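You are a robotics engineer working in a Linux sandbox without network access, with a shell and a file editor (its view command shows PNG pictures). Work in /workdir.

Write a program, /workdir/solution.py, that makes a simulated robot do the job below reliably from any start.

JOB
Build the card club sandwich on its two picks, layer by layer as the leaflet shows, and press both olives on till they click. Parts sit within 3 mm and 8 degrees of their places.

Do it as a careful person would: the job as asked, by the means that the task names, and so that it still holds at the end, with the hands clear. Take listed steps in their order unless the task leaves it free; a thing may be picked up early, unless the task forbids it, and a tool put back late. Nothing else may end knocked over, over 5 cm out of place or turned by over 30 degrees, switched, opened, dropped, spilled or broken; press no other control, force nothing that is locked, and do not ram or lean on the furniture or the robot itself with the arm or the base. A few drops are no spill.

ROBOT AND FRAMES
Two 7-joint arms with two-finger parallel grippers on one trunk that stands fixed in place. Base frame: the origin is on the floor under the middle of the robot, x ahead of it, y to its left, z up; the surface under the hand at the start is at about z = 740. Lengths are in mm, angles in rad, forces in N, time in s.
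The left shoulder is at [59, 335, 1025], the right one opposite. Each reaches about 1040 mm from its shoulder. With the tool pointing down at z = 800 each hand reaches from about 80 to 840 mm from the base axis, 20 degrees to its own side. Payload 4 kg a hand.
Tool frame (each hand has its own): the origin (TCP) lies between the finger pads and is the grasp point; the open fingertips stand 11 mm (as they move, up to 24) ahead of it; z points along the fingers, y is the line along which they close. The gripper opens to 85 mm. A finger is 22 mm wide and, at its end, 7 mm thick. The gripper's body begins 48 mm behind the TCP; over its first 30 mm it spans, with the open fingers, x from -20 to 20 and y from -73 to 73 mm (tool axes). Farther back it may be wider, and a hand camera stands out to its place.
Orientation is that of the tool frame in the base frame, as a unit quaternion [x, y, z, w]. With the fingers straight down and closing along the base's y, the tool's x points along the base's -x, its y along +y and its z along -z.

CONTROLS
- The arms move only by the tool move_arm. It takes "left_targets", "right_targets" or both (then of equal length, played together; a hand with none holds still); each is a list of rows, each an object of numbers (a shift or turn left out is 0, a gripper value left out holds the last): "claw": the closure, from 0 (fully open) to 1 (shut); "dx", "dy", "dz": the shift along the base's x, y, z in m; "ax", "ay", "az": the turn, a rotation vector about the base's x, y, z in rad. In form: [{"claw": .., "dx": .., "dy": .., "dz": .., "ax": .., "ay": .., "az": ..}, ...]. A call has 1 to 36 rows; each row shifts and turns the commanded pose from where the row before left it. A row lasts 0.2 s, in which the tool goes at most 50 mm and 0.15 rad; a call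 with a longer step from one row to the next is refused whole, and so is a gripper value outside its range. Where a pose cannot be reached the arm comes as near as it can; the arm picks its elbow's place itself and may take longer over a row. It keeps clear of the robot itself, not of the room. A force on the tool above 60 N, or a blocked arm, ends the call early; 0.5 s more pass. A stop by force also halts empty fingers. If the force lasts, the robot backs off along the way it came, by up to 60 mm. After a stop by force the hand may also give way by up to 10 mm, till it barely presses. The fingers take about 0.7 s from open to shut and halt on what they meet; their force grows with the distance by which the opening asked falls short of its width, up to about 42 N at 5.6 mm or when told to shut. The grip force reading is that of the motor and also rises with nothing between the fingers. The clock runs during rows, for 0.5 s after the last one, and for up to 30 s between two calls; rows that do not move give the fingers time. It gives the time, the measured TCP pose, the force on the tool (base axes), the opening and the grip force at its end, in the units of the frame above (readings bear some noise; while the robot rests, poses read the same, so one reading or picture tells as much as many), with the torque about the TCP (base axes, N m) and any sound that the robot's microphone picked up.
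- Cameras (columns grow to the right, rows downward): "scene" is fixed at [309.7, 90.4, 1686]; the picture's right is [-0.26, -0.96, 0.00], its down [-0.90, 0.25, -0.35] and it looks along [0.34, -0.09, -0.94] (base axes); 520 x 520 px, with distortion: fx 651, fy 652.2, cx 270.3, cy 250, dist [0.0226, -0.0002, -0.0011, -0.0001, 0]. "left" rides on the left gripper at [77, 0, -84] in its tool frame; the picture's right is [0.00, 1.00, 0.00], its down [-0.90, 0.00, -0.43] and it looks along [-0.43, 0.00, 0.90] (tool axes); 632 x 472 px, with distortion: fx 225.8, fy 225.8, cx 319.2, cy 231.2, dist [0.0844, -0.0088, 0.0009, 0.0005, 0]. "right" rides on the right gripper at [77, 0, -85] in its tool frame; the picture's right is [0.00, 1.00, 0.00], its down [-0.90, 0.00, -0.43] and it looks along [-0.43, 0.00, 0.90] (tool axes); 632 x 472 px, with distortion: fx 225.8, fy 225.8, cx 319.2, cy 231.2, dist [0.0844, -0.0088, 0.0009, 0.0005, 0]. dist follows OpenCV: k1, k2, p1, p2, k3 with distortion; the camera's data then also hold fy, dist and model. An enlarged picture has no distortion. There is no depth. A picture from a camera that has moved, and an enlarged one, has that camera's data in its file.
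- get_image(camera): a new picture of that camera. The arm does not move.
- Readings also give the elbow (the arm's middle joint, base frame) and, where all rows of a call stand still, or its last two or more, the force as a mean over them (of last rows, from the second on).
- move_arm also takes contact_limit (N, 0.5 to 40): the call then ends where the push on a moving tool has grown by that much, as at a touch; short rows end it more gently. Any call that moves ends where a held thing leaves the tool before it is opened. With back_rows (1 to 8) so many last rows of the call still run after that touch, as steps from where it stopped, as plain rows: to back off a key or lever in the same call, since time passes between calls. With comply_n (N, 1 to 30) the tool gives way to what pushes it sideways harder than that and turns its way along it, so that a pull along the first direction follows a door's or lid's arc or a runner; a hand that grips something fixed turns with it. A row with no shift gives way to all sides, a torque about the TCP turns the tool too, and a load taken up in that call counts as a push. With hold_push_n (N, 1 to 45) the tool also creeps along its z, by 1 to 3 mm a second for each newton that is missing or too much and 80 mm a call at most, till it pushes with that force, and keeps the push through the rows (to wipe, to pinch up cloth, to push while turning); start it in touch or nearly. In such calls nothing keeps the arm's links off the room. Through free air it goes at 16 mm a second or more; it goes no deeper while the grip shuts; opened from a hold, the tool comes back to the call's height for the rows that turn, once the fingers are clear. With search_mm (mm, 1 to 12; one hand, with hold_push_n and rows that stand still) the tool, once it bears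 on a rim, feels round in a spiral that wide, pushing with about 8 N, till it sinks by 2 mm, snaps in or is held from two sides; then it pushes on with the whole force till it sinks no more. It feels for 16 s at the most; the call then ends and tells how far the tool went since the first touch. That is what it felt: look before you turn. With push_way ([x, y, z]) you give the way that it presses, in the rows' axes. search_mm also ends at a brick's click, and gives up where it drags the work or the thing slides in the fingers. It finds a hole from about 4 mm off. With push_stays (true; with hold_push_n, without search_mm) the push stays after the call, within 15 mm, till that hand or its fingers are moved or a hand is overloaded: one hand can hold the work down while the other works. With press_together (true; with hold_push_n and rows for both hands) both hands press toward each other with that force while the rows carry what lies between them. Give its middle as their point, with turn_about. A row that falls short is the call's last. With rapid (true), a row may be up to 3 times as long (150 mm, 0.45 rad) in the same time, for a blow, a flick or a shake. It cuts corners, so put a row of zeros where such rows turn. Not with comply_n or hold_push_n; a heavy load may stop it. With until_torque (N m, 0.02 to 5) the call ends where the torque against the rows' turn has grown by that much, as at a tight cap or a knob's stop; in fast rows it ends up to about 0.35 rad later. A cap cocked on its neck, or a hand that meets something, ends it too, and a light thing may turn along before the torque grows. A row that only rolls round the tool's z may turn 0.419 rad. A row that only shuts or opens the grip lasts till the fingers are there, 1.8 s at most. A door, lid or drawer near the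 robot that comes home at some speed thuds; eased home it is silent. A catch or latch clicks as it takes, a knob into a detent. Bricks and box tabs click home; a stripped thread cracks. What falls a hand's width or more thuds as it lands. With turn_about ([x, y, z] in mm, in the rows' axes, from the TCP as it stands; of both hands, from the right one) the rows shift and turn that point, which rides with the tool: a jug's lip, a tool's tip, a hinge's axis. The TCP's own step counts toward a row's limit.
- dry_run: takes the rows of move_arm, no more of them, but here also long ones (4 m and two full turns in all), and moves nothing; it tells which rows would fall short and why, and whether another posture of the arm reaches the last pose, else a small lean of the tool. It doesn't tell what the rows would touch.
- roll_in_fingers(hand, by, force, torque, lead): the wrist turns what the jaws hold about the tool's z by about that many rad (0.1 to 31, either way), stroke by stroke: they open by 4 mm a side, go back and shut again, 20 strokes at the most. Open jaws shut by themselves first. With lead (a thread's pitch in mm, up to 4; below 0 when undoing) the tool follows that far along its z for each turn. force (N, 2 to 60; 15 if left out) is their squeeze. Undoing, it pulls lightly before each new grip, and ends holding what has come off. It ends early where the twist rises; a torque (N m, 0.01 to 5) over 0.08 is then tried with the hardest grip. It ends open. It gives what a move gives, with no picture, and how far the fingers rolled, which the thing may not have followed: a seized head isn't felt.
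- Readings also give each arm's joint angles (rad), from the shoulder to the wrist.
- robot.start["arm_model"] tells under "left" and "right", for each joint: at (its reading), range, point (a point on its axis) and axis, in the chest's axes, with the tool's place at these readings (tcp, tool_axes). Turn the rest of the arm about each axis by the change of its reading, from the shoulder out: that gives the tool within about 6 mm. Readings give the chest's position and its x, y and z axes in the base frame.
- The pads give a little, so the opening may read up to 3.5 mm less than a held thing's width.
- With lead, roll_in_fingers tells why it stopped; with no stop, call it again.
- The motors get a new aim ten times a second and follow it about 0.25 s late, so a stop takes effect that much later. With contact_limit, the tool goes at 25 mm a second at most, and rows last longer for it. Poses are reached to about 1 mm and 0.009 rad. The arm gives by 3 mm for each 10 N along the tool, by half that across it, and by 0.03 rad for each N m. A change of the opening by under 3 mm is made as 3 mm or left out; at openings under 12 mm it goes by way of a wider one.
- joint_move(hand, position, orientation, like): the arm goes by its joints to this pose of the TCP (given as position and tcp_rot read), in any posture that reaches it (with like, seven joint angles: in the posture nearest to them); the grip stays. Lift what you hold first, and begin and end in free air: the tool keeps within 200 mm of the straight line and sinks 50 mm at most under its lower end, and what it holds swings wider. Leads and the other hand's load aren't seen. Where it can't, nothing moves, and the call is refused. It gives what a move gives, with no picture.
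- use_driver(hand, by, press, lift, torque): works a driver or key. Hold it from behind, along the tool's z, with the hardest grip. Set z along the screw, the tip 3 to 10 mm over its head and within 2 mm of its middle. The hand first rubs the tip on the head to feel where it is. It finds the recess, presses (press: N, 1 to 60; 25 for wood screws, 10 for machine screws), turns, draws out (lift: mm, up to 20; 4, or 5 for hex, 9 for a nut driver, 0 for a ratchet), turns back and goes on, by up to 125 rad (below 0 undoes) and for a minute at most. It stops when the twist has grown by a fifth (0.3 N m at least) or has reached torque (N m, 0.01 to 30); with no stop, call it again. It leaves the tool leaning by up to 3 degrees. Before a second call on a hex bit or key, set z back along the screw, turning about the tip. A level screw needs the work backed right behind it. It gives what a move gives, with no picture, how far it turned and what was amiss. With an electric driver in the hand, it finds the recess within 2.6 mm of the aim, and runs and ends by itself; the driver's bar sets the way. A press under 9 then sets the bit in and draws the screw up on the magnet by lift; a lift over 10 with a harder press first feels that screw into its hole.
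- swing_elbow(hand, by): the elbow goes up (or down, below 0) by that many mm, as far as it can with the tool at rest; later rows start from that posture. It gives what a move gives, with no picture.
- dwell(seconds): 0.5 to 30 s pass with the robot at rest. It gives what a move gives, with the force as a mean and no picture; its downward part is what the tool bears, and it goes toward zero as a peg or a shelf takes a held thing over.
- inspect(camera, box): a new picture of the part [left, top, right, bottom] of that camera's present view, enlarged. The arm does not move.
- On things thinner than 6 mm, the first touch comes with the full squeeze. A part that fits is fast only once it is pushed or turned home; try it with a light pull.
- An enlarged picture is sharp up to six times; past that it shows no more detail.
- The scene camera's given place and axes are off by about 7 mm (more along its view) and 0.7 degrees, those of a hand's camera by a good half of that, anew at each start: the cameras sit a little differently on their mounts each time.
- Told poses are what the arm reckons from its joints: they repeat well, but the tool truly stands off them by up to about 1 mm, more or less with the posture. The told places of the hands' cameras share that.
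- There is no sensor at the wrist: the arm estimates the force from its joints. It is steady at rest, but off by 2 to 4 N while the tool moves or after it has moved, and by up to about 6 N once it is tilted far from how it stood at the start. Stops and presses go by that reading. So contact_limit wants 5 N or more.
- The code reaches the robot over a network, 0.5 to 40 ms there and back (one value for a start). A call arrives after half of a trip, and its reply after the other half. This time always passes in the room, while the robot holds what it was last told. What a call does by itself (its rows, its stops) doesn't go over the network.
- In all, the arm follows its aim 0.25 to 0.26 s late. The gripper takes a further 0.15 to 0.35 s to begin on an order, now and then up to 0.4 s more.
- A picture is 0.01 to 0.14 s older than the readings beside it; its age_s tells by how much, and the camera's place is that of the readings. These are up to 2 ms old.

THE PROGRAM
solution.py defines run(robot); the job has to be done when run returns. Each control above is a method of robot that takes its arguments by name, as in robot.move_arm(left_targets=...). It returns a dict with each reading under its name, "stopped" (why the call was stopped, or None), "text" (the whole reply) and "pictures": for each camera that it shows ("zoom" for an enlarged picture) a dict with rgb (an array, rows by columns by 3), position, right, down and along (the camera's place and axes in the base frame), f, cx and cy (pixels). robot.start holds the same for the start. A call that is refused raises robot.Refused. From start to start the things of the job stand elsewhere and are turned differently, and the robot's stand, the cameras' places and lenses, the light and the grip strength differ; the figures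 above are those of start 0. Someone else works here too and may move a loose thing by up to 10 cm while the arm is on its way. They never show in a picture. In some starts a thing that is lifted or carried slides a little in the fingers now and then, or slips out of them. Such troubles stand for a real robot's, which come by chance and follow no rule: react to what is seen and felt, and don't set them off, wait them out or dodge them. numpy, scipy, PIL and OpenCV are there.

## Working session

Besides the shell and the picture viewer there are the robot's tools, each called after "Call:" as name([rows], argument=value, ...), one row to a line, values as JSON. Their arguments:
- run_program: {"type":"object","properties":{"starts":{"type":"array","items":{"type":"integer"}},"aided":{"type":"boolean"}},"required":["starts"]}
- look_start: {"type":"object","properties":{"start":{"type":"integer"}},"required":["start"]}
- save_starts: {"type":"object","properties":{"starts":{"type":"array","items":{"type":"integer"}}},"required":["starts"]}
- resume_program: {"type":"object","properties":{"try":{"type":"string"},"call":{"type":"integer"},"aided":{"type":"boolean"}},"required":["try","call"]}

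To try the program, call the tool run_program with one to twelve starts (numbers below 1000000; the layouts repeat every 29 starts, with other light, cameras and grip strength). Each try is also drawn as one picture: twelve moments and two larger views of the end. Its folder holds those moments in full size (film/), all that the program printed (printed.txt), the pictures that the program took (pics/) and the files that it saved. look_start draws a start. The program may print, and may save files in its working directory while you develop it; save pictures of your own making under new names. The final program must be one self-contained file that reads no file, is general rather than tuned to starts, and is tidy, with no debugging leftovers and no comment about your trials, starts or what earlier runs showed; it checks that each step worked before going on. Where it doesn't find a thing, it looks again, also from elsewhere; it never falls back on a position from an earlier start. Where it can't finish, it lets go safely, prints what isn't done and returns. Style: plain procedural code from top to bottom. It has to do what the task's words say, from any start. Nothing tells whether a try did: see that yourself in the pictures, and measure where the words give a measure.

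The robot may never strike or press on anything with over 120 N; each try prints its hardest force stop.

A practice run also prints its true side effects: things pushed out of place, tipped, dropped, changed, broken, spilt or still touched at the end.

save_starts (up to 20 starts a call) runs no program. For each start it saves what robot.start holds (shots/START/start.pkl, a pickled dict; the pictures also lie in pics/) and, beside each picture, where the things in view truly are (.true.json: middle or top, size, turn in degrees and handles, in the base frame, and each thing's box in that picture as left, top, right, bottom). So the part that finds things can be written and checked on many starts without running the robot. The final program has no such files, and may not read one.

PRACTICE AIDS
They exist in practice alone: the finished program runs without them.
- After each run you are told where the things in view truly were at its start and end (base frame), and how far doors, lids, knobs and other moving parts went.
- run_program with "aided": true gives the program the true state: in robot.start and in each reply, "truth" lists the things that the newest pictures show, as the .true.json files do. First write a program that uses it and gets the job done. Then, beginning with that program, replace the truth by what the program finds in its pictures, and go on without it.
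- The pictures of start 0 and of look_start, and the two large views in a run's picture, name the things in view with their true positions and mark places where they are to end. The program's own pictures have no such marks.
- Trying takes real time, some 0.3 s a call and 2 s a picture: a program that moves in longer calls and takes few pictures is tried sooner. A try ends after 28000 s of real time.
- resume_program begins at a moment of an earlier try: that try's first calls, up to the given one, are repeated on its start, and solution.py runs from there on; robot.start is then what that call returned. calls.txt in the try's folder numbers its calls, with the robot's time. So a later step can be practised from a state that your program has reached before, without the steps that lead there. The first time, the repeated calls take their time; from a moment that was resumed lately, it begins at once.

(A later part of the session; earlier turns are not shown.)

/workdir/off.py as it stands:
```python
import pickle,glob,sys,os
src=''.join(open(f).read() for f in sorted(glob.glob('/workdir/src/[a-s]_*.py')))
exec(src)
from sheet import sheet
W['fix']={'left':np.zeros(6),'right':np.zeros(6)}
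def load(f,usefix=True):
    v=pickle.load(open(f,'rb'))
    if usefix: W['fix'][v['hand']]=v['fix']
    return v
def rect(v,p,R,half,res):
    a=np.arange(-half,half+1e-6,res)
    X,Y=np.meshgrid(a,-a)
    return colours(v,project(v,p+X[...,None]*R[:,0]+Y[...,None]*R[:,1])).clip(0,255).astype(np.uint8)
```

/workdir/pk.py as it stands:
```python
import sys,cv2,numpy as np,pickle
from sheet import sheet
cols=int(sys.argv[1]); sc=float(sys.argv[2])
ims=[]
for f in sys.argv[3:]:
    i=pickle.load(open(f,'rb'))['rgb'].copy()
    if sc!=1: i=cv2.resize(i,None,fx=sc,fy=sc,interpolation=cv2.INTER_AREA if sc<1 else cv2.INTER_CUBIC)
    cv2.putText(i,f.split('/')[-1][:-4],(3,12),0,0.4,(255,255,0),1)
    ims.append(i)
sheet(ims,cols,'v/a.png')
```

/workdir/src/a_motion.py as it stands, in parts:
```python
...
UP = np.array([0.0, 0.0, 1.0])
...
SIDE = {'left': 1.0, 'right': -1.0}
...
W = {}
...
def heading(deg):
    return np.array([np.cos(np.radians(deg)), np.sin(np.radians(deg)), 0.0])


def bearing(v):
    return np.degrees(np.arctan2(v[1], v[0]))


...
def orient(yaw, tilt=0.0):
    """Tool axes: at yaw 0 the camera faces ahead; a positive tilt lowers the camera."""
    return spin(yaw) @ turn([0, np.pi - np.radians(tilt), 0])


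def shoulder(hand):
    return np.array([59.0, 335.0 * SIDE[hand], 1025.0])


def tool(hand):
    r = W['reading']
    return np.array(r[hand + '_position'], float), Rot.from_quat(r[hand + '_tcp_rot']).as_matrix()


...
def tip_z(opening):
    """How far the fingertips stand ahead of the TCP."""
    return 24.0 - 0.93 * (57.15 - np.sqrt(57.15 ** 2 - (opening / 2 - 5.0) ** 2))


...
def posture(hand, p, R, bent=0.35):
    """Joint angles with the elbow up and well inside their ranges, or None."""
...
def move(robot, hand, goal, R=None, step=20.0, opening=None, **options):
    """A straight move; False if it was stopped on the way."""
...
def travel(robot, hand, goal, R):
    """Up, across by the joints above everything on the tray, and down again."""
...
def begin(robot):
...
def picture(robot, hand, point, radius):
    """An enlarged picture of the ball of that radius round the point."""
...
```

```bash
cd /workdir && cat cal1.py geo.py geo2.py sheet.py; ls runs/009_start19 runs/009_start5; python3 pk.py 4 0.5 runs/009_start19/v00[1-2]*.pkl runs/009_start19/v01[2-9]*.pkl runs/009_start19/v02[7-9]*.pkl runs/009_start19/v03*.pkl
```

```text
exec(open('cal0.py').read().split("if __name__")[0])
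for run,p,yaw in (('19',[695,60,763],-90),('5',[645,10,763],-90)):
  allv=[load(f) for f in sorted(glob.glob(f'runs/009_start{run}/v*_cal.pkl'))]
  for hand in SIDE:
    vs=[v for v in allv if v['hand']==hand]
    print(run,hand)
    calib(vs,np.array(p,float),yaw,size=96,free=True)
    x=calib(vs,np.array(p,float),yaw,size=96)
    calib(vs[:5],np.array(p,float),yaw,size=96)
    calib([vs[i] for i in(0,2,3,4)],np.array(p,float),yaw,size=96)
    pickle.dump(x,open(f'v/fix_{run}_{hand}.pkl','wb'))
    W['fix'][hand]=x[:6]
    P,N,S=napkin(96)
    for v in vs:
        y=x[6:10].copy()
        for reach in (2,1):
            q,n,ok=edge_search(v,P@spin(y[3]).T+y[:3],N@spin(y[3]).T,reach,S)
            r=least_squares(lambda x:((project(v,P@spin(x[3]).T+x[:3])-q)*n).sum(1)[ok],y,loss='cauchy');y=r.x
        print('    ',(y-x[6:10]).round(2),ok.sum(),np.median(abs(r.fun)).round(2))
    W['fix'][hand]=np.zeros(6)
exec(open('off.py').read())
run='5'
T={t['name'].replace(' ','_'):t for t in pickle.load(open(f'runs/009_start{run}/truth.pkl','rb'))}
X={h:pickle.load(open(f'v/fix_{run}_{h}.pkl','rb')) for h in SIDE}
ims=[]
for f in sorted(glob.glob(f'runs/009_start{run}/v*card*.pkl')):
    v=load(f);h=v['hand'];W['fix'][h]=X[h][:6]
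    t=T[os.path.basename(f)[5:-4]]
    p=np.array(t['centre']);p[2]=t['foot_top_z'][1]+X[h][8]-763.1
    R=spin(t['yaw'])
    im=rect(v,p,R,36,0.1)
    g=im.sum(2).astype(np.float32)
    cs=[]
    for sx in (-140,140):
        sub=g[310:411,360+sx-50:360+sx+51];m=sub<(np.percentile(sub,5)*0.6+0.4*np.percentile(sub,60))
        ys,xs=np.nonzero(m);cs.append([(xs.mean()-50+sx)/10,-(ys.mean()-50)/10,2*np.sqrt(m.sum()/np.pi)/10])
    cs=np.array(cs);c=cs.mean(0);d=cs[1]-cs[0]
    p=p+R@[c[0],c[1],0];R=R@spin(bearing(d))
    print(t['name'],cs.round(2).tolist(),np.linalg.norm(d[:2]).round(2))
    im=rect(v,p,R,36,0.1)
    L=np.log(im.astype(np.float32)+8)
    out=[]
    for a in range(0,360,5):
        rr=np.arange(23,35.5,0.1)
        pr=colours(v,project(v,p+rr[:,None]*(R@heading(a)))[None])[0]
        gg=np.linalg.norm(pr[4:]-pr[:-4],axis=1);out.append(rr[2+gg.argmax()])
    out=np.array(out);print('   ',np.median([out[:18],out[18:36],out[36:54],out[54:]],0).round(1).tolist() if 'ham' not in f and 'lett' not in f else out[:37].round(1).tolist())
    print('   top colour',np.median(im[250:470,250:470].reshape(-1,3),0),'tray',np.median(im[:30,:30].reshape(-1,3),0))
    for k in range(60,720,100): im[k,:]=im[k,:]//2+120; im[:,k]=im[:,k]//2+120
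    ims.append(cv2.resize(im,None,fx=.65,fy=.65,interpolation=cv2.INTER_AREA))
v=load(f'runs/009_start{run}/v006_cal.pkl');x=X['left'];W['fix']['left']=x[:6]
R=spin(x[9]);im=rect(v,x[6:9]+[0,0,38],np.column_stack([R[:,0],UP,-R[:,1]]),36,0.1)
for k in range(60,720,100): im[k,:]=im[k,:]//2+120; im[:,k]=im[:,k]//2+120
ims.append(cv2.resize(im,None,fx=.65,fy=.65,interpolation=cv2.INTER_AREA))
sheet(ims,4,'v/a.png')
exec(open('off.py').read())
ims=[]
for run in ('5','19'):
  T=[t for t in pickle.load(open(f'runs/009_start{run}/truth.pkl','rb')) if 'olive' in t['name']]
  X={h:pickle.load(open(f'v/fix_{run}_{h}.pkl','rb')) for h in SIDE}
  for f,t in zip(sorted(glob.glob(f'runs/009_start{run}/v*olive*.pkl')),T):
    v=load(f);h=v['hand'];W['fix'][h]=X[h][:6]
    p=np.array(t['centre']);p[2]+=X[h][8]-763.1
    c,C=camera(v)
    n=unit(c-p);R=np.eye(3)
    for it in range(3):
        y=unit(np.cross(n,R[:,0]));R=np.column_stack([np.cross(y,n),y,n])
        im=rect(v,p,R,18,0.08).astype(np.float32)
        b=np.log((im[...,2]+3)/(im[...,1]+3));a=np.log((im[...,0]+3)/(im[...,1]+3))
        m=((b<-0.65)&(a<0.15)|(a>0.8)).astype(np.uint8)
        cs=max(cv2.findContours(m,cv2.RETR_EXTERNAL,cv2.CHAIN_APPROX_NONE)[0],key=cv2.contourArea);M=cv2.moments(cv2.convexHull(cs))
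        p=p+R@[(M['m10']/M['m00']-225)*.08,-(M['m01']/M['m00']-225)*.08,0]
        ang=-0.5*np.degrees(np.arctan2(2*M['mu11'],M['mu20']-M['mu02']));R=R@spin(ang)
    im=rect(v,p,R,18,0.08)
    print(t['centre'],p.round(1),'axis',R[:,0].round(2),'view',n.round(2))
    im=(255*(im/255.)**0.7).astype(np.uint8)
    for k in range(0,451,25): im[k,:]=im[k,:]*.85+(35 if k!=225 else 0); im[:,k]=im[:,k]*.85+(35 if k!=225 else 0)
    ims.append(im)
sheet(ims,4,'v/a.png')
import pickle,sys,numpy as np,cv2
def sheet(ims,cols,name):
    h=max(i.shape[0] for i in ims);w=max(i.shape[1] for i in ims)
    rows=(len(ims)+cols-1)//cols
    o=np.zeros((rows*h,cols*w,3),np.uint8)
    for k,i in enumerate(ims):
        o[k//cols*h:k//cols*h+i.shape[0],k%cols*w:k%cols*w+i.shape[1]]=i
    cv2.imwrite(name,o[...,::-1])
if __name__=='__main__':
    ims=[pickle.load(open(f'shots/{s}/start.pkl','rb'))['pictures']['scene']['rgb'] for s in range(12)]
    sheet(ims,4,'v/a.png')
runs/009_start19:
calls.txt
film
film.png
pics
printed.txt
solution.py
truth.pkl
v001_survey.pkl
v002_survey.pkl
v003_cal.pkl
v004_cal.pkl
v005_cal.pkl
v006_cal.pkl
v007_cal.pkl
v008_cal.pkl
v009_cal.pkl
v010_cal.pkl
v011_cal.pkl
v012_card_tomato_round.pkl
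v013_pale_card_toast.pkl
v014_thick_card_cheese.pkl
v015_seeded_card_toast.pkl
v016_survey.pkl
v017_survey.pkl
v018_cal.pkl
v019_cal.pkl
v020_cal.pkl
v021_cal.pkl
v022_cal.pkl
v023_cal.pkl
v024_cal.pkl
v025_cal.pkl
v026_cal.pkl
v027_card_lettuce_leaf.pkl
v028_card_onion_round.pkl
v029_thick_card_ham.pkl
v030_olive.pkl
v031_olive.pkl

runs/009_start5:
calls.txt
film
film.png
pics
printed.txt
solution.py
truth.pkl
v001_survey.pkl
v002_survey.pkl
v003_cal.pkl
v004_cal.pkl
v005_cal.pkl
v006_cal.pkl
v007_cal.pkl
v008_cal.pkl
v009_cal.pkl
v010_cal.pkl
v011_cal.pkl
v012_card_tomato_round.pkl
v013_pale_card_toast.pkl
v014_thick_card_cheese.pkl
v015_seeded_card_toast.pkl
v016_survey.pkl
v017_survey.pkl
v018_cal.pkl
v019_cal.pkl
v020_cal.pkl
v021_cal.pkl
v022_cal.pkl
v023_cal.pkl
v024_cal.pkl
v025_cal.pkl
v026_cal.pkl
v027_card_lettuce_leaf.pkl
v028_card_onion_round.pkl
v029_thick_card_ham.pkl
v030_olive.pkl
v031_olive.pkl
```

View /workdir/v/a.png

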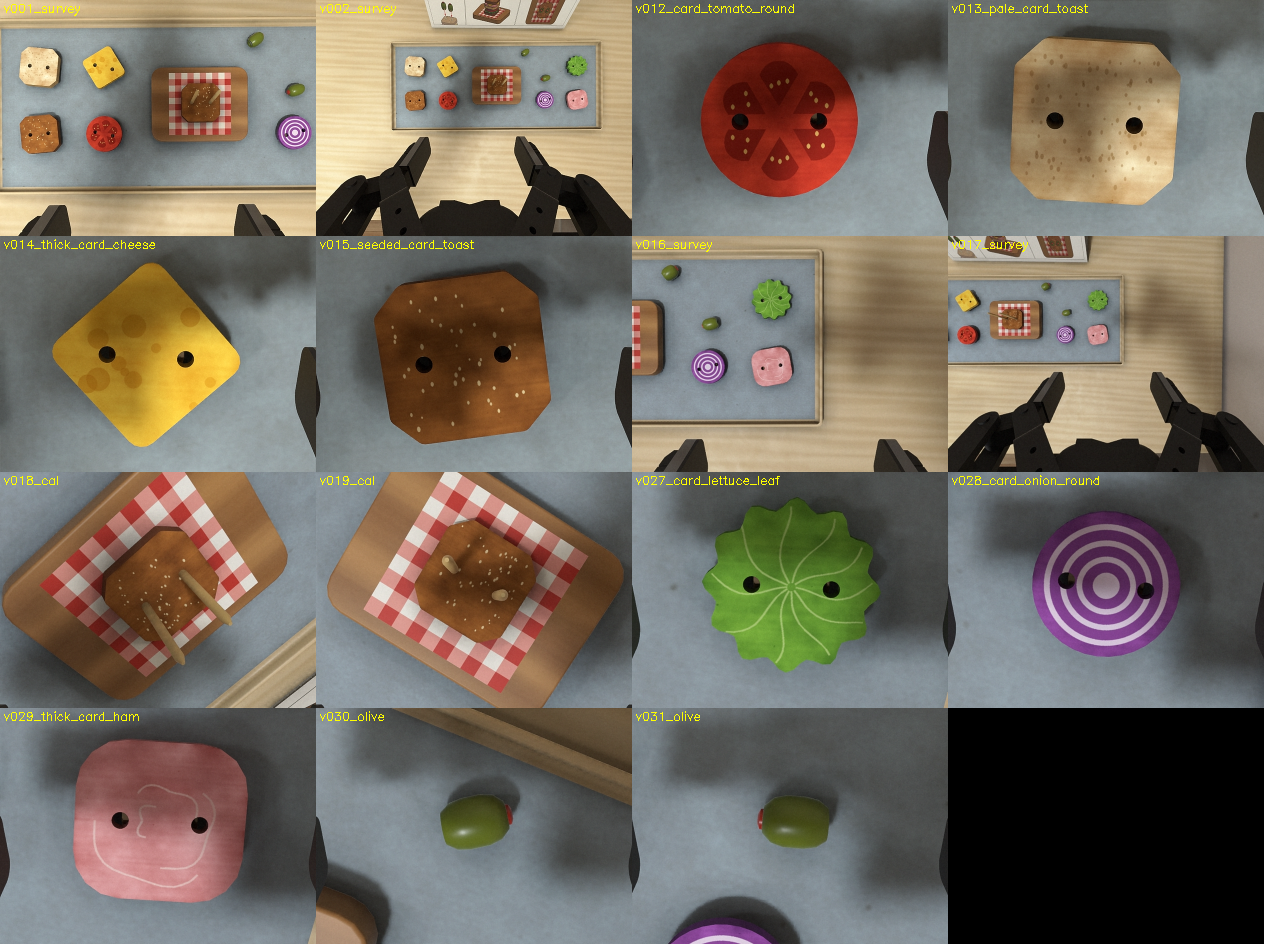

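View /workdir/start0/pics/000_scene.png

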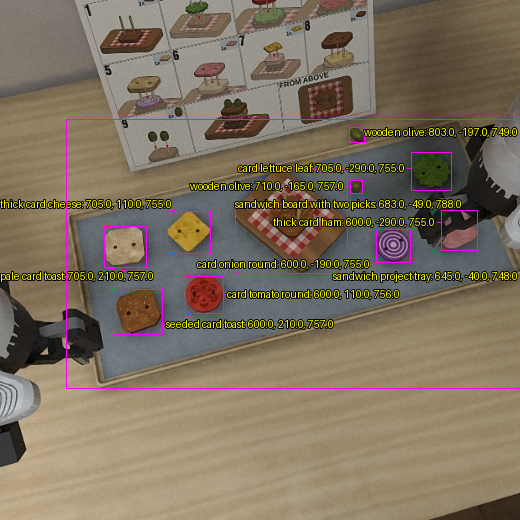

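```bash
cd /workdir && python3 -c "
import pickle,json
for t in pickle.load(open('runs/009_start5/truth.pkl','rb')): print(t)
import glob
for s in range(29):
    T=json.load(open(glob.glob(f'shots/{s}/pics/*scene.true.json')[0]))
    T=T if isinstance(T,list) else T.get('things',T)
    d={t['name']:t for t in T}
    tr=d.get('sandwich project tray');b=d.get('sandwich board with two picks')
    print(s,tr and tr['centre'][:2],b and (b['centre'][:2],b['yaw']),[(t['centre'],t['yaw']) for t in T if 'olive' in t['name']])
"; cat runs/009_start5/calls.txt | head -20
```

```text
{'name': 'sandwich board with two picks', 'centre': [645.0, 10.0, 788.0], 'size': [150.0, 115.0, 86.0], 'yaw': -90.0, 'tilt': 0, 'foot_top_z': [745.0, 831.0]}
{'name': 'card lettuce leaf', 'centre': [705.0, -240.0, 755.0], 'size': [62.0, 62.0, 5.0], 'yaw': -82.0, 'tilt': 0, 'foot_top_z': [753.0, 758.0]}
{'name': 'card tomato round', 'centre': [600.0, 160.0, 756.0], 'size': [56.0, 56.0, 6.0], 'yaw': -102.0, 'tilt': 0, 'foot_top_z': [753.0, 759.0]}
{'name': 'card onion round', 'centre': [600.0, -140.0, 755.0], 'size': [52.0, 52.0, 5.0], 'yaw': -75.0, 'tilt': 0, 'foot_top_z': [753.0, 758.0]}
{'name': 'pale card toast', 'centre': [705.0, 260.0, 757.0], 'size': [58.0, 58.0, 9.0], 'yaw': -96.0, 'tilt': 0, 'foot_top_z': [753.0, 762.0]}
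{'name': 'thick card ham', 'centre': [600.0, -240.0, 755.0], 'size': [60.0, 57.0, 5.0], 'yaw': -80.0, 'tilt': 0, 'foot_top_z': [753.0, 758.0]}
{'name': 'thick card cheese', 'centre': [705.0, 160.0, 755.0], 'size': [67.0, 67.0, 5.0], 'yaw': -104.0, 'tilt': 0, 'foot_top_z': [753.0, 758.0]}
{'name': 'seeded card toast', 'centre': [600.0, 260.0, 757.0], 'size': [58.0, 58.0, 9.0], 'yaw': -85.0, 'tilt': 0, 'foot_top_z': [753.0, 762.0]}
{'name': 'wooden olive', 'centre': [799.0, -36.0, 749.0], 'size': [18.0, 18.0, 24.0], 'yaw': 95.0, 'tilt': 90, 'foot_top_z': [740.0, 758.0]}
{'name': 'wooden olive', 'centre': [802.0, -183.0, 749.0], 'size': [18.0, 18.0, 24.0], 'yaw': 135.0, 'tilt': 90, 'foot_top_z': [740.0, 758.0]}
{'name': 'sandwich project tray', 'centre': [645.0, 10.0, 748.0], 'size': [660.0, 280.0, 16.0], 'yaw': -90.0, 'tilt': 0, 'foot_top_z': [740.0, 756.0]}
{'name': 'club sandwich leaflet', 'centre': [931.0, -41.0, 873.0], 'size': [420.0, 193.0, 265.0], 'yaw': -89.0, 'tilt': 0, 'foot_top_z': [740.0, 1005.0]}
0 [645.0, -40.0] ([683.0, -49.0], -147.0) [([710.0, -165.0, 757.0], 90.0), ([803.0, -197.0, 749.0], -150.0)]
1 [695.0, 18.0] ([677.0, 16.0], -63.0) [([796.0, -24.0, 754.0], -25.0), ([737.0, -172.0, 754.0], 99.0)]
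2 [695.0, 10.0] ([695.0, 10.0], -90.0) [([819.0, -83.0, 754.0], 80.0), ([739.0, -147.0, 754.0], 71.0)]
3 [645.0, -40.0] ([673.0, -41.0], -19.0) [([803.0, -135.0, 749.0], 75.0), ([805.0, -196.0, 749.0], 93.0)]
4 [645.0, -140.0] ([663.0, -146.0], 132.0) [([726.0, -306.0, 754.0], 0.0), ([765.0, -324.0, 754.0], 135.0)]
5 [645.0, 10.0] ([645.0, 10.0], -90.0) [([799.0, -36.0, 749.0], 95.0), ([802.0, -183.0, 749.0], 135.0)]
6 [648.0, -167.0] ([620.0, -162.0], -100.0) [([762.0, -295.0, 754.0], -110.0), ([773.0, -346.0, 754.0], 116.0)]
7 [645.0, -40.0] ([618.0, -59.0], 83.0) [([766.0, -174.0, 754.0], 136.0), ([722.0, -222.0, 754.0], -105.0)]
8 [645.0, -40.0] ([676.0, -57.0], -16.0) [([692.0, -161.0, 754.0], -122.0), ([710.0, -220.0, 757.0], 90.0)]
9 [645.0, 10.0] ([674.0, 5.0], 77.0) [([803.0, -77.0, 749.0], 75.0), ([710.0, -170.0, 757.0], 90.0)]
10 [646.0, -35.0] ([653.0, -15.0], -13.0) [([723.0, -133.0, 754.0], -83.0), ([747.0, -184.0, 754.0], 147.0)]
11 [693.0, -9.0] ([693.0, -9.0], -90.0) [([804.0, -144.0, 754.0], 7.0), ([722.0, -178.0, 754.0], 112.0)]
12 None ([624.0, -22.0], 89.0) [([803.0, -163.0, 749.0], 169.0), ([743.0, -160.0, 754.0], 62.0)]
13 [645.0, -40.0] ([645.0, -40.0], -90.0) [([798.0, -165.0, 749.0], -28.0), ([753.0, -213.0, 754.0], -155.0)]
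14 [648.0, -58.0] ([648.0, -58.0], -90.0) [([745.0, -88.0, 754.0], 162.0), ([687.0, -203.0, 754.0], 38.0)]
15 [695.0, 5.0] ([695.0, 5.0], -91.0) [([792.0, -99.0, 754.0], 73.0), ([712.0, -164.0, 754.0], -178.0)]
16 [645.0, 10.0] ([627.0, -18.0], 6.0) [([742.0, -135.0, 754.0], 101.0), ([710.0, -170.0, 757.0], 90.0)]
17 [693.0, -7.0] ([693.0, -7.0], -90.0) [([737.0, -111.0, 754.0], 60.0), ([794.0, -177.0, 754.0], -137.0)]
18 [645.0, -40.0] ([671.0, -30.0], 176.0) [([805.0, -150.0, 749.0], 32.0), ([806.0, -245.0, 749.0], -56.0)]
19 [695.0, 60.0] ([695.0, 60.0], -90.0) [([799.0, -31.0, 754.0], -55.0), ([718.0, -92.0, 754.0], 105.0)]
20 [645.0, 60.0] ([645.0, 60.0], -90.0) [([795.0, -54.0, 749.0], -93.0), ([743.0, -92.0, 754.0], -90.0)]
21 [645.0, -140.0] ([617.0, -132.0], 175.0) [([801.0, -233.0, 749.0], -95.0), ([680.0, -257.0, 754.0], 79.0)]
22 [648.0, -65.0] ([648.0, -65.0], -89.0) [([706.0, -169.0, 754.0], 83.0), ([689.0, -228.0, 754.0], -69.0)]
23 [645.0, -140.0] ([630.0, -121.0], -15.0) [([674.0, -301.0, 754.0], -115.0), ([729.0, -317.0, 754.0], -18.0)]
24 [645.0, -40.0] ([634.0, -44.0], -135.0) [([731.0, -168.0, 754.0], -90.0), ([733.0, -221.0, 754.0], -19.0)]
25 [645.0, -40.0] ([645.0, -40.0], -90.0) [([760.0, -163.0, 754.0], 28.0), ([763.0, -239.0, 754.0], -46.0)]
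26 [645.0, -140.0] ([645.0, -140.0], -90.0) [([759.0, -159.0, 754.0], 97.0), ([739.0, -274.0, 754.0], -77.0)]
27 [645.0, -140.0] ([648.0, -160.0], 164.0) [([761.0, -216.0, 754.0], 171.0), ([746.0, -328.0, 754.0], 150.0)]
28 [645.0, -40.0] ([645.0, -40.0], -90.0) [([673.0, -162.0, 754.0], -117.0), ([801.0, -193.0, 749.0], -97.0)]
1 9.4 s joint_move
2 16.2 s joint_move
3 19.8 s joint_move
4 19.8 s inspect
5 19.8 s inspect
6 27.8 s joint_move
7 27.9 s inspect
8 34.0 s joint_move
9 34.0 s inspect
10 40.2 s joint_move
11 40.2 s inspect
12 43.6 s joint_move
13 43.6 s inspect
14 46.0 s joint_move
15 47.9 s joint_move
16 49.8 s joint_move
17 52.0 s joint_move
18 52.1 s inspect
19 54.7 s joint_move
20 56.3 s joint_move
```

```bash
cd /workdir && cat > src/z_dev.py <<'EOF'


def log(*a):
    with open('trace.txt', 'a') as f:
        print(*[np.round(x, 2).tolist() if isinstance(x, (np.ndarray, float)) else x for x in a], file=f)


def trace(hand, p, r, like=None):
    extra = [l for l in r['text'].split('\n') if not l.startswith(('left_', 'right_', 'chest', 't:')) and 'joints allow' not in l]
    log('  t=%.1f' % r['t'], hand[0], np.round(p, 1), 'err', np.round(np.array(r[hand + '_position']) - p, 1), 'F', r[hand + '_ft_force'], 'gap', r[hand + '_finger_gap'], r[hand + '_finger_force'],
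        'j', np.round(r[hand + '_joint angles'], 1).tolist(), '' if like is None else 'dq %.2f' % np.abs(like - r[hand + '_joint angles']).max(), r['stopped'] or '', ' | '.join(extra), {k: r[k] for k in r if 'sound' in k} or '')


def keep(view):
    import pickle, sys
    W['n'] = W.get('n', 0) + 1
    name = 'v%03d_%s' % (W['n'], W.get('tag') or sys._getframe(2).f_code.co_name)
    view['name'] = name
    log('  view', name)
    pickle.dump(dict(view, fix=W['fix'][view['hand']].copy()), open(name + '.pkl', 'wb'))
EOF
mv src/t_gather.py t_gather.py
cat > t_phys.py <<'EOF'


def claw(robot, hand, opening):
    W['reading'] = robot.move_arm(**{hand + '_targets': [{'claw': float(np.clip(1 - opening / 85, 0, 1))}]})
    trace(hand, tool(hand)[0], W['reading'])


def run(robot):
    begin(robot)
    T = {t['name']: t for t in robot.start['truth']}
    olives = [t for t in robot.start['truth'] if 'olive' in t['name']]
    b = T['sandwich board with two picks']
    B = np.array(b['centre']); B[2] = 772
    park = lambda hand: travel(robot, hand, np.array([430, 470 * SIDE[hand], 1000.]), orient(180, 0))
    for hand in SIDE:
        park(hand)
    last = None
    for name, t, w, sq in (('card lettuce leaf', 5, 62, 3), ('card tomato round', 6, 56, 3), ('card onion round', 5, 52, 3), ('pale card toast', 9, 58, 3), ('thick card ham', 5, 60, 6), ('thick card cheese', 5, 51, 4), ('seeded card toast', 9, 58, 30)):
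        L = T[name]
        c = np.array(L['centre'], float); c[2] = 753 + t / 2
        hand = 'left' if c[1] > B[1] else 'right'
        if last and last != hand:
            park(last)
        last = hand
        log(name)
        best = None
        for k in range(4):
            for flip in (0, 180):
                for tilt in (0, -10, 10, -20, 20):
                    g = 90 * k + (45 if 'cheese' in name else 0)
                    R1, R2 = orient(L['yaw'] + g, tilt), orient(b['yaw'] + g + flip, tilt)
                    d = tip_z(w) - (t / 2 + 1)
                    p1, p2 = c - R1[:, 2] * d, B + UP * t / 2 - R2[:, 2] * d
                    if all(posture(hand, p + UP * h, R) is not None for p, R in ((p1, R1), (p2, R2)) for h in (0, 70)):
                        cost = abs(tilt)
                        if best is None or cost < best[0]:
                            best = cost, p1, R1, p2, R2, g
        if best is None:
            log('no plan'); continue
        _, p1, R1, p2, R2, g = best
        if 'ham' in name and g % 180 == 0: w = 57.2
        log('plan', best[0], g)
        claw(robot, hand, w + 14)
        travel(robot, hand, p1 + UP * 30, R1)
        picture(robot, hand, c, 45)
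        move(robot, hand, p1, R1, step=8)
        claw(robot, hand, w - sq)
        picture(robot, hand, c, 45)
        travel(robot, hand, p2 + UP * (831 + 10 - B[2]), R2)
        picture(robot, hand, B + UP * 70, 50)
        picture(robot, hand, B + UP * 70, 1000)
        move(robot, hand, p2 + UP * (831 - 12 - B[2]), R2, step=3, contact_limit=6)
        picture(robot, hand, B + UP * 50, 50)
        move(robot, hand, p2 + UP * 3, R2, step=5, contact_limit=6)
        picture(robot, hand, B, 50)
        claw(robot, hand, w + 10)
        picture(robot, hand, B, 50)
        move(robot, hand, p2 + UP * 70, R2)
        picture(robot, hand, B, 50)
        B[2] += t
    park(last)
    hand = 'right'
    for o in olives:
        if o['tilt'] < 10:
            log('olive')
            c = np.array(o['centre'], float)
            pick = B + heading(b['yaw']) * 14; pick[2] = 831
            best = None
            for tilt in (0, -10, -20, -30):
                for y1 in range(0, 360, 15):
                    R1 = orient(y1, tilt); R2 = orient(bearing(pick - shoulder(hand)) + 180, tilt)
                    p1 = c - R1[:, 2] * 20; p2 = pick - R2[:, 2] * 20 + UP * 12
                    if best is None and all(posture(hand, p + UP * h, R) is not None for p, R in ((p1, R1), (p2, R2)) for h in (0, 30)):
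                        best = p1, R1, p2, R2
            p1, R1, p2, R2 = best
            claw(robot, hand, 30)
            travel(robot, hand, p1 + UP * 30, R1)
            picture(robot, hand, c, 30)
            move(robot, hand, p1, R1, step=8)
            claw(robot, hand, 0)
            picture(robot, hand, c, 30)
            travel(robot, hand, p2 + UP * 8, R2)
            picture(robot, hand, pick, 30)
            for k in range(0, 18, 2):
                move(robot, hand, p2 - UP * (k + 2), R2, step=3, contact_limit=25)
                picture(robot, hand, pick, 30)
            claw(robot, hand, 30)
            move(robot, hand, p2 + UP * 30, R2)
            R = orient(bearing(pick - shoulder(hand)) + 180, -70)
            travel(robot, hand, pick - R[:, 2] * 60 + UP * 10, R)
            picture(robot, hand, pick, 30)
    park(hand)
EOF
cat src/a_motion.py t_phys.py src/z_dev.py > solution.py
```

```text
(no output)
```

Call:
run_program(starts=[16], aided=true)

```text
start 16: the program crashed; ended at 308 s after 181 calls; force stops 0; side effects: none; picture: runs/010_start16/film.png
truly, at the start (base frame, mm): sandwich board with two picks middle [627.0, -18.0, 788.0], turned 6.0 degrees; card lettuce leaf middle [705.0, -240.0, 755.0], turned -82.0 degrees; card tomato round middle [600.0, 160.0, 756.0], turned -102.0 degrees; card onion round middle [600.0, -140.0, 755.0], turned -75.0 degrees; pale card toast middle [705.0, 260.0, 757.0], turned -96.0 degrees; thick card ham middle [600.0, -240.0, 755.0], turned -80.0 degrees; thick card cheese middle [705.0, 160.0, 755.0], turned -104.0 degrees; seeded card toast middle [600.0, 260.0, 757.0], turned -85.0 degrees; wooden olive middle [742.0, -135.0, 754.0], turned 101.0 degrees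; wooden olive middle [710.0, -170.0, 757.0], turned 90.0 degrees; sandwich project tray middle [645.0, 10.0, 748.0], turned -90.0 degrees; club sandwich leaflet middle [920.0, -17.0, 873.0], turned -87.0 degrees
truly, at the end (base frame, mm): sandwich board with two picks middle [628.0, -18.0, 788.0], turned 6.0 degrees; card lettuce leaf middle [627.0, -18.0, 774.0], turned 6.0 degrees; card tomato round middle [627.0, -18.0, 780.0], turned 6.0 degrees; card onion round middle [627.0, -18.0, 785.0], turned 6.0 degrees; pale card toast middle [628.0, -18.0, 792.0], turned 6.0 degrees; thick card ham middle [628.0, -18.0, 799.0], turned 6.0 degrees; thick card cheese middle [628.0, -18.0, 804.0], turned 6.0 degrees; seeded card toast middle [628.0, -18.0, 811.0], turned 6.0 degrees; wooden olive middle [739.0, -135.0, 754.0], turned -169.0 degrees; wooden olive middle [642.0, -16.0, 831.0], turned -61.0 degrees; sandwich project tray middle [645.0, 10.0, 748.0], turned -90.0 degrees; club sandwich leaflet middle [920.0, -17.0, 873.0], turned -87.0 degrees
Traceback (most recent call last):
  File "solution.py", line 279, in run
    travel(robot, hand, pick - R[:, 2] * 60 + UP * 10, R)
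    ~~~~~~^^^^^^^^^^^^^^^^^^^^^^^^^^^^^^^^^^^^^^^^^^^^^^^
  File "solution.py", line 150, in travel
    poses = [forward(hand, q0 + (q1 - q0) * s) for s in np.linspace(0, 1, 13)]
                                 ~~~^~~~
TypeError: unsupported operand type(s) for -: 'NoneType' and 'float'
```

```bash
cd /workdir && grep -v view runs/010_start16/trace.txt | sed 's/ j \[[^]]*\]//' | cut -c1-200 | awk 'NR<25 || NR>55' | head -90; python3 pk.py 6 0.4 runs/010_start16/v00[1-8]*.pkl runs/010_start16/v04[1-8]*.pkl runs/010_start16/v05[7-9]*.pkl runs/010_start16/v06*.pkl
```

```text
  t=7.2 l [430.0, 470.0, 1000.0] err [0.3, 0.3, 0.3] F [-0.5, 1.6, 1.9] gap 85.2 0.0 dq 0.02   
  t=14.0 r [430.0, -470.0, 1000.0] err [-0.7, 0.1, 0.0] F [1.4, 1.0, -0.1] gap 85.2 0.1 dq 0.05   
card lettuce leaf
plan 0 0
  t=15.1 r [429.3, -469.8, 1000.1] err [0.0, 0.0, 0.0] F [1.5, 1.0, -0.1] gap 76.4 0.0    
  t=19.3 r [705.0, -240.0, 866.1] err [0.1, 0.0, -0.3] F [-0.4, 0.9, -0.1] gap 76.4 0.1 dq 0.02   
  t=20.8 r [705.0, -240.0, 800.2] err [0.3, -0.3, 0.3] F [-0.5, 1.0, -1.8] gap 76.4 0.1    
  t=22.4 r [705.0, -240.0, 770.2] err [-0.3, 0.5, -0.2] F [0.0, 0.8, 0.0] gap 76.4 0.1    
  t=23.9 r [704.7, -239.4, 770.1] err [0.0, 0.0, 0.0] F [-0.1, 0.7, 0.4] gap 61.6 17.8    
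  t=25.9 r [704.7, -239.4, 870.6] err [-0.3, -0.2, -0.3] F [0.9, 0.9, -1.2] gap 61.6 18.4    
  t=29.4 r [627.0, -18.0, 870.3] err [0.1, 0.5, 0.5] F [0.3, 0.1, -0.3] gap 61.6 18.5 dq 0.01   
  t=30.3 r [627.0, -18.0, 858.2] err [-0.4, -0.7, -0.9] F [0.4, 1.2, -1.6] gap 61.6 17.9    
  t=32.7 r [627.0, -18.0, 836.2] err [-0.1, 0.1, 0.9] F [0.3, 0.7, 0.1] gap 61.6 18.0    
  t=35.3 r [627.0, -18.0, 792.2] err [-0.5, 0.4, -0.9] F [-0.4, 1.1, 0.5] gap 61.6 18.7    
  t=36.8 r [626.5, -17.6, 791.4] err [0.0, 0.0, 0.0] F [-0.4, 1.0, 0.7] gap 72.4 0.0    
  t=38.4 r [627.0, -18.0, 859.2] err [0.4, -0.3, 0.7] F [1.3, -0.7, 0.0] gap 72.4 0.0    
  t=39.4 r [627.4, -18.3, 867.7] err [-0.5, 0.7, -0.5] F [-0.1, 1.1, -0.8] gap 72.4 0.0    
  t=46.3 r [430.0, -470.0, 1000.0] err [0.0, -0.3, 0.0] F [-0.9, 2.8, -0.6] gap 72.4 0.1 dq 0.06   
card tomato round
plan 0 0
  t=47.6 l [430.3, 470.1, 1000.3] err [0.0, 0.0, 0.0] F [-1.7, 0.1, 1.3] gap 70.5 0.0    
  t=54.1 l [600.0, 160.0, 867.9] err [-0.2, -0.3, -0.2] F [-0.2, 0.1, 0.6] gap 70.5 0.1 dq 0.03   
  t=55.7 l [600.0, 160.0, 801.5] err [0.1, 0.6, 0.2] F [-0.1, 1.1, 2.3] gap 70.5 0.1    
  t=57.2 l [600.0, 160.0, 771.5] err [0.0, 0.1, 0.3] F [-0.3, 0.8, 2.8] gap 70.5 0.1    
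  t=131.7 l [705.0, 259.9, 871.4] err [0.5, -0.2, 0.2] F [-0.6, -0.4, 0.1] gap 57.6 18.7    
  t=144.1 l [627.0, -18.0, 871.2] err [0.0, 0.2, 0.0] F [-0.7, -0.3, 0.4] gap 57.6 18.3 dq 0.04   
  t=145.0 l [627.0, -18.0, 859.1] err [0.1, 0.1, 0.3] F [-1.3, 0.0, 0.7] gap 57.6 18.4    
  t=147.4 l [627.0, -18.0, 837.1] err [0.0, -0.2, -0.6] F [-0.8, -1.9, 2.9] gap 57.6 18.5    
  t=149.4 l [627.0, -18.0, 809.1] err [0.2, -0.2, -0.3] F [-0.5, -0.8, 2.1] gap 57.6 18.3    
  t=150.6 l [627.2, -18.2, 808.8] err [0.0, 0.0, 0.0] F [-0.5, -0.8, 2.2] gap 67.6 0.1    
  t=152.1 l [627.0, -18.0, 876.1] err [-0.8, -0.3, 0.7] F [-1.5, -0.4, 1.9] gap 68.0 0.1    
  t=158.9 l [430.0, 470.0, 1000.0] err [-0.2, 0.3, 0.4] F [1.8, 1.1, 1.6] gap 68.0 0.0 dq 0.05   
thick card ham
plan 0 0
  t=160.1 r [430.2, -469.5, 1000.0] err [0.0, 0.0, 0.0] F [-1.0, 1.5, -0.9] gap 71.6 0.1    
  t=164.3 r [600.0, -240.0, 867.6] err [0.1, 0.9, -0.3] F [-0.6, 1.3, 0.4] gap 71.6 0.1 dq 0.01   
  t=165.8 r [600.0, -240.0, 800.6] err [0.4, -0.7, 0.5] F [-1.1, 1.6, -0.7] gap 71.6 0.0    
  t=167.4 r [600.0, -240.0, 770.6] err [-0.2, -0.1, -0.4] F [0.2, 1.1, -0.8] gap 71.6 0.1    
  t=169.3 r [599.7, -240.3, 770.9] err [0.0, 0.0, 0.0] F [-0.1, 1.2, -1.2] gap 56.8 16.3    
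  t=171.3 r [599.7, -240.3, 871.5] err [-0.3, 0.5, -0.2] F [-1.4, 0.7, -1.3] gap 56.8 16.7    
  t=174.7 r [627.0, -18.0, 871.3] err [-0.3, 0.8, -0.6] F [-0.1, 0.4, -0.9] gap 56.8 16.9 dq 0.02   
  t=175.6 r [627.0, -18.0, 858.6] err [0.6, -1.1, 1.3] F [0.1, 0.8, 0.0] gap 56.8 16.7    
  t=178.1 r [627.0, -18.0, 836.6] err [-0.6, -0.5, -0.6] F [-0.2, 1.4, 0.3] gap 56.8 16.7    
  t=179.6 r [627.0, -18.0, 817.6] err [0.2, 0.2, -0.0] F [1.0, 1.2, -0.4] gap 56.8 16.8    
  t=180.8 r [627.2, -17.7, 817.7] err [0.0, 0.0, 0.0] F [0.8, 1.3, -0.5] gap 67.2 0.1    
  t=182.4 r [627.0, -18.0, 884.6] err [0.2, -0.2, -0.0] F [-0.4, 0.8, -1.5] gap 67.2 0.0    
  t=189.3 r [430.0, -470.0, 1000.0] err [0.1, 0.0, 0.4] F [0.0, 1.9, -1.5] gap 67.2 0.0 dq 0.02   
thick card cheese
plan 0 45
  t=190.6 l [430.0, 470.1, 1000.3] err [0.0, 0.0, 0.0] F [0.7, 1.3, 0.6] gap 64.7 0.0    
  t=199.2 l [705.0, 160.0, 869.5] err [-0.2, 0.1, 0.3] F [-1.8, 0.4, 1.1] gap 64.7 0.1 dq 0.01   
  t=200.7 l [705.0, 160.0, 802.5] err [0.3, 0.0, -0.1] F [-1.6, 1.2, 1.5] gap 64.7 0.1    
  t=202.3 l [705.0, 160.0, 772.5] err [0.3, -0.2, -0.1] F [-0.3, 0.3, 1.8] gap 64.7 0.1    
  t=203.6 l [705.4, 159.8, 772.7] err [0.0, 0.0, 0.0] F [-0.3, 0.5, 1.8] gap 50.8 17.8    
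  t=205.4 l [705.4, 159.8, 872.5] err [-0.4, -0.1, -0.0] F [-0.9, -1.2, 1.4] gap 50.8 18.7    
  t=217.8 l [627.0, -18.0, 872.5] err [0.1, 0.2, 0.3] F [-0.2, 1.5, 1.3] gap 50.8 18.7 dq 0.03   
  t=218.7 l [627.0, -18.0, 860.5] err [-0.2, -0.2, -0.3] F [-0.9, 1.3, 0.9] gap 50.8 18.9    
  t=221.1 l [627.0, -18.0, 838.5] err [-0.2, -0.7, 0.1] F [-0.9, 1.2, 1.2] gap 50.8 19.0    
  t=222.5 l [627.0, -18.0, 824.5] err [0.5, 0.2, 0.1] F [-1.2, -0.4, 1.2] gap 50.8 18.9    
  t=223.7 l [627.5, -17.8, 824.5] err [0.0, 0.0, 0.0] F [-1.0, -0.2, 1.2] gap 60.8 0.1    
  t=225.2 l [627.0, -18.0, 891.5] err [0.0, 0.7, -0.1] F [-0.8, -0.2, 1.1] gap 60.8 0.0    
seeded card toast
plan 0 0
  t=226.4 l [627.0, -17.3, 891.4] err [0.0, 0.0, 0.0] F [-0.8, -0.2, 1.1] gap 72.0 0.1    
  t=237.1 l [600.0, 260.0, 867.5] err [0.0, -0.2, -0.6] F [0.7, -0.5, 1.3] gap 72.0 0.0 dq 0.05   
  t=238.6 l [600.0, 260.0, 801.1] err [0.1, 0.1, 0.2] F [-0.6, -1.2, 1.2] gap 72.0 0.0    
  t=240.2 l [600.0, 260.0, 771.1] err [-0.4, -0.4, -0.3] F [-0.9, -1.0, 2.7] gap 72.0 0.0    
  t=241.8 l [599.6, 259.7, 771.0] err [0.0, 0.0, 0.0] F [-0.9, -0.9, 2.9] gap 57.6 28.5    
  t=243.8 l [599.6, 259.7, 871.3] err [0.3, 0.3, 0.4] F [-1.2, 0.8, 1.1] gap 57.6 29.0    
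  t=256.7 l [627.0, -18.0, 871.2] err [0.1, 0.2, 0.0] F [-1.2, 1.1, -0.1] gap 57.6 29.1 dq 0.06   
  t=257.6 l [627.0, -18.0, 859.1] err [-0.3, -0.2, -0.1] F [-1.0, -0.1, 1.2] gap 57.6 29.1    
  t=260.0 l [627.0, -18.0, 837.1] err [-0.1, -0.6, 0.8] F [-1.9, 0.2, 2.5] gap 57.6 28.8    
  t=261.2 l [627.0, -18.0, 828.1] err [0.3, 0.6, -0.5] F [-2.2, -0.3, 2.8] gap 57.6 28.5    
  t=262.4 l [627.3, -17.4, 827.7] err [0.0, 0.0, 0.0] F [-2.1, -0.3, 3.1] gap 68.8 0.0    
  t=263.9 l [627.0, -18.0, 895.1] err [-0.4, -0.4, -0.7] F [-1.4, -0.1, 1.2] gap 68.8 0.0    
  t=270.7 l [430.0, 470.0, 1000.0] err [0.0, -0.2, -0.1] F [1.1, 0.1, 0.8] gap 68.8 0.0 dq 0.03   
olive
  t=272.1 r [430.3, -469.9, 1000.4] err [0.0, 0.0, 0.0] F [1.0, 1.2, -1.2] gap 30.0 0.2    
  t=279.2 r [710.0, -170.0, 875.2] err [-0.4, -0.1, -0.5] F [0.6, 1.4, -1.0] gap 30.0 0.1 dq 0.05   
  t=280.8 r [710.0, -170.0, 807.0] err [0.0, 0.1, 0.6] F [0.0, 1.1, -0.8] gap 30.0 0.0    
  t=282.3 r [710.0, -170.0, 777.0] err [0.2, -0.3, -0.5] F [-0.3, 0.9, 0.9] gap 30.0 0.2    
  t=283.5 r [710.2, -170.2, 776.6] err [0.0, 0.0, 0.0] F [-0.3, 0.9, 0.8] gap 18.5 28.5    
  t=285.2 r [710.2, -170.2, 875.9] err [0.3, 0.4, 0.7] F [-0.8, 1.1, -1.0] gap 18.5 28.3    
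  t=289.7 r [669.1, -88.2, 884.7] err [-0.1, 0.4, 0.3] F [0.8, 0.6, -1.7] gap 18.5 28.9 dq 0.05   
  t=294.2 r [640.9, -16.5, 875.9] err [0.4, -0.1, 0.0] F [-0.3, 0.9, -1.0] gap 18.5 28.8 dq 0.03   
  t=295.1 r [640.9, -16.5, 871.0] err [-0.9, 0.2, 0.3] F [-0.4, 0.5, -1.2] gap 18.5 28.8    
  t=296.7 r [640.9, -16.5, 861.0] err [0.4, -0.2, -0.4] F [-0.3, 0.7, -0.2] gap 18.5 28.5    
  t=297.7 r [640.9, -16.5, 859.0] err [-0.4, 0.1, -0.1] F [0.1, 0.5, -0.2] gap 18.5 28.7    
  t=298.6 r [640.9, -16.5, 857.0] err [0.2, -0.7, -0.1] F [0.6, 1.8, 0.7] gap 18.5 29.0    
  t=299.6 r [640.9, -16.5, 855.0] err [-0.0, 0.5, 0.2] F [0.7, 1.3, -0.4] gap 18.5 28.6    
```

View /workdir/v/a.png

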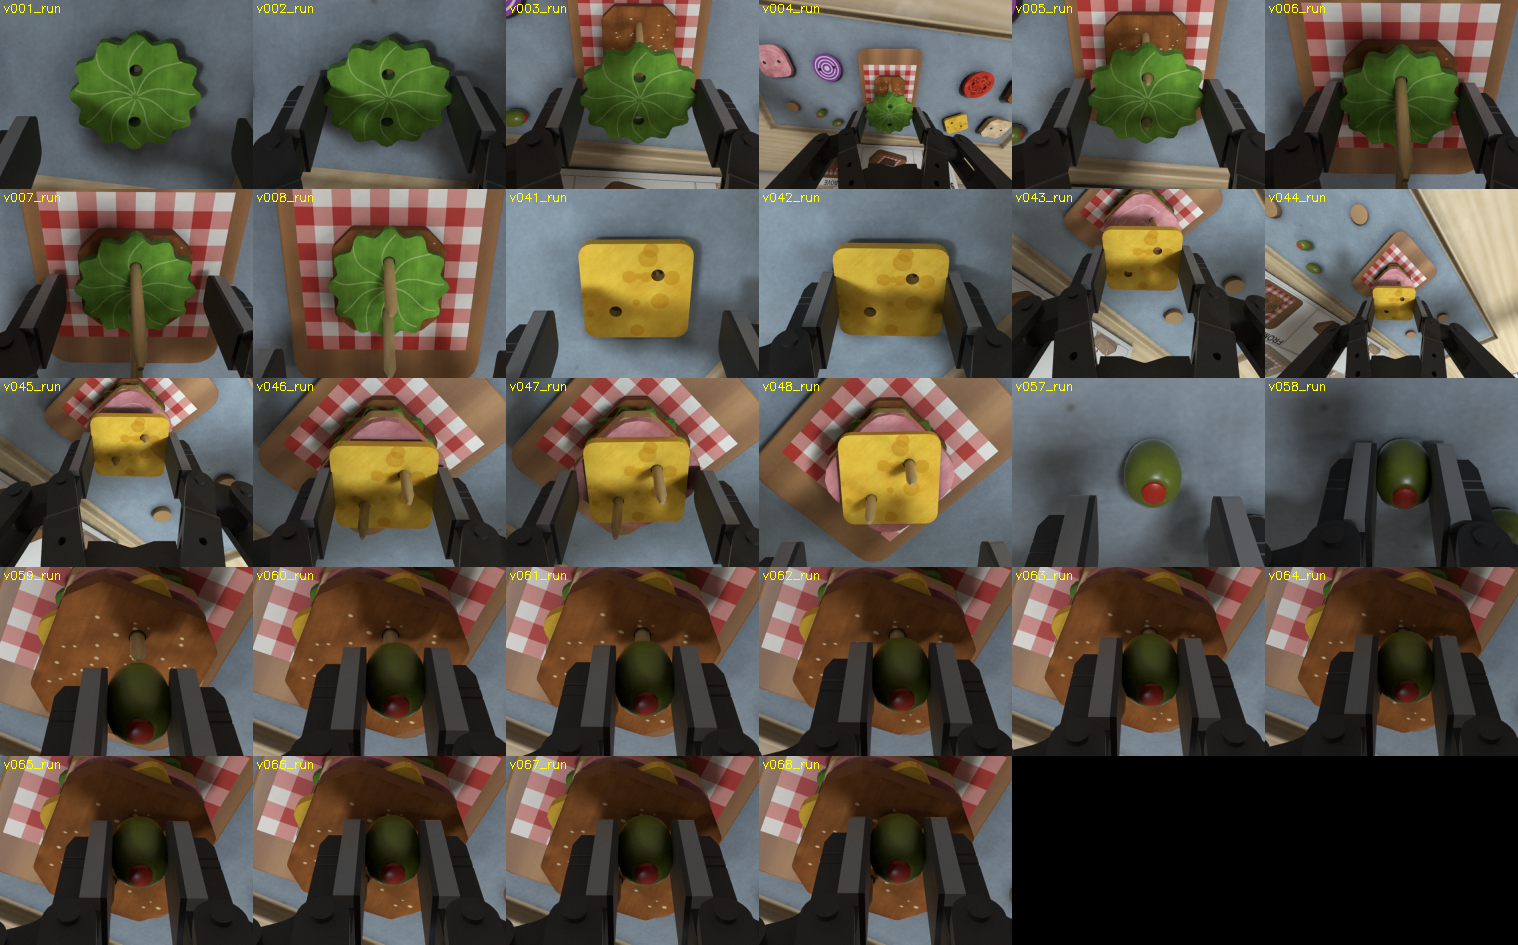

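```bash
cd /workdir && grep -v view runs/010_start16/trace.txt | sed 's/ j \[[^]]*\]//' | cut -c1-260 | tail -12
```

```text
  t=295.1 r [640.9, -16.5, 871.0] err [-0.9, 0.2, 0.3] F [-0.4, 0.5, -1.2] gap 18.5 28.8    
  t=296.7 r [640.9, -16.5, 861.0] err [0.4, -0.2, -0.4] F [-0.3, 0.7, -0.2] gap 18.5 28.5    
  t=297.7 r [640.9, -16.5, 859.0] err [-0.4, 0.1, -0.1] F [0.1, 0.5, -0.2] gap 18.5 28.7    
  t=298.6 r [640.9, -16.5, 857.0] err [0.2, -0.7, -0.1] F [0.6, 1.8, 0.7] gap 18.5 29.0    
  t=299.6 r [640.9, -16.5, 855.0] err [-0.0, 0.5, 0.2] F [0.7, 1.3, -0.4] gap 18.5 28.6    
  t=300.6 r [640.9, -16.5, 853.0] err [0.2, -0.1, 0.4] F [-0.9, 2.4, -0.4] gap 18.5 28.8    
  t=301.6 r [640.9, -16.5, 851.0] err [0.1, -0.1, -0.4] F [-1.0, 2.6, -0.7] gap 18.5 29.1    
  t=302.5 r [640.9, -16.5, 849.0] err [0.4, 0.1, 1.1] F [-0.9, 1.5, 1.3] gap 18.5 29.1    
  t=303.7 r [640.9, -16.5, 847.0] err [-0.1, -0.2, 3.2] F [-0.7, 1.6, 5.1] gap 18.5 28.8    
  t=304.9 r [640.9, -16.5, 845.0] err [0.6, 0.6, 4.6] F [-2.4, 0.0, 11.9] gap 18.5 28.8    
  t=306.4 r [641.5, -16.1, 848.7] err [0.0, 0.0, 0.0] F [-0.2, 1.0, -0.7] gap 30.4 0.0    
  t=307.8 r [640.9, -16.5, 893.0] err [-1.0, 0.2, -8.0] F [-0.8, 1.2, -1.1] gap 30.4 0.1    
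```

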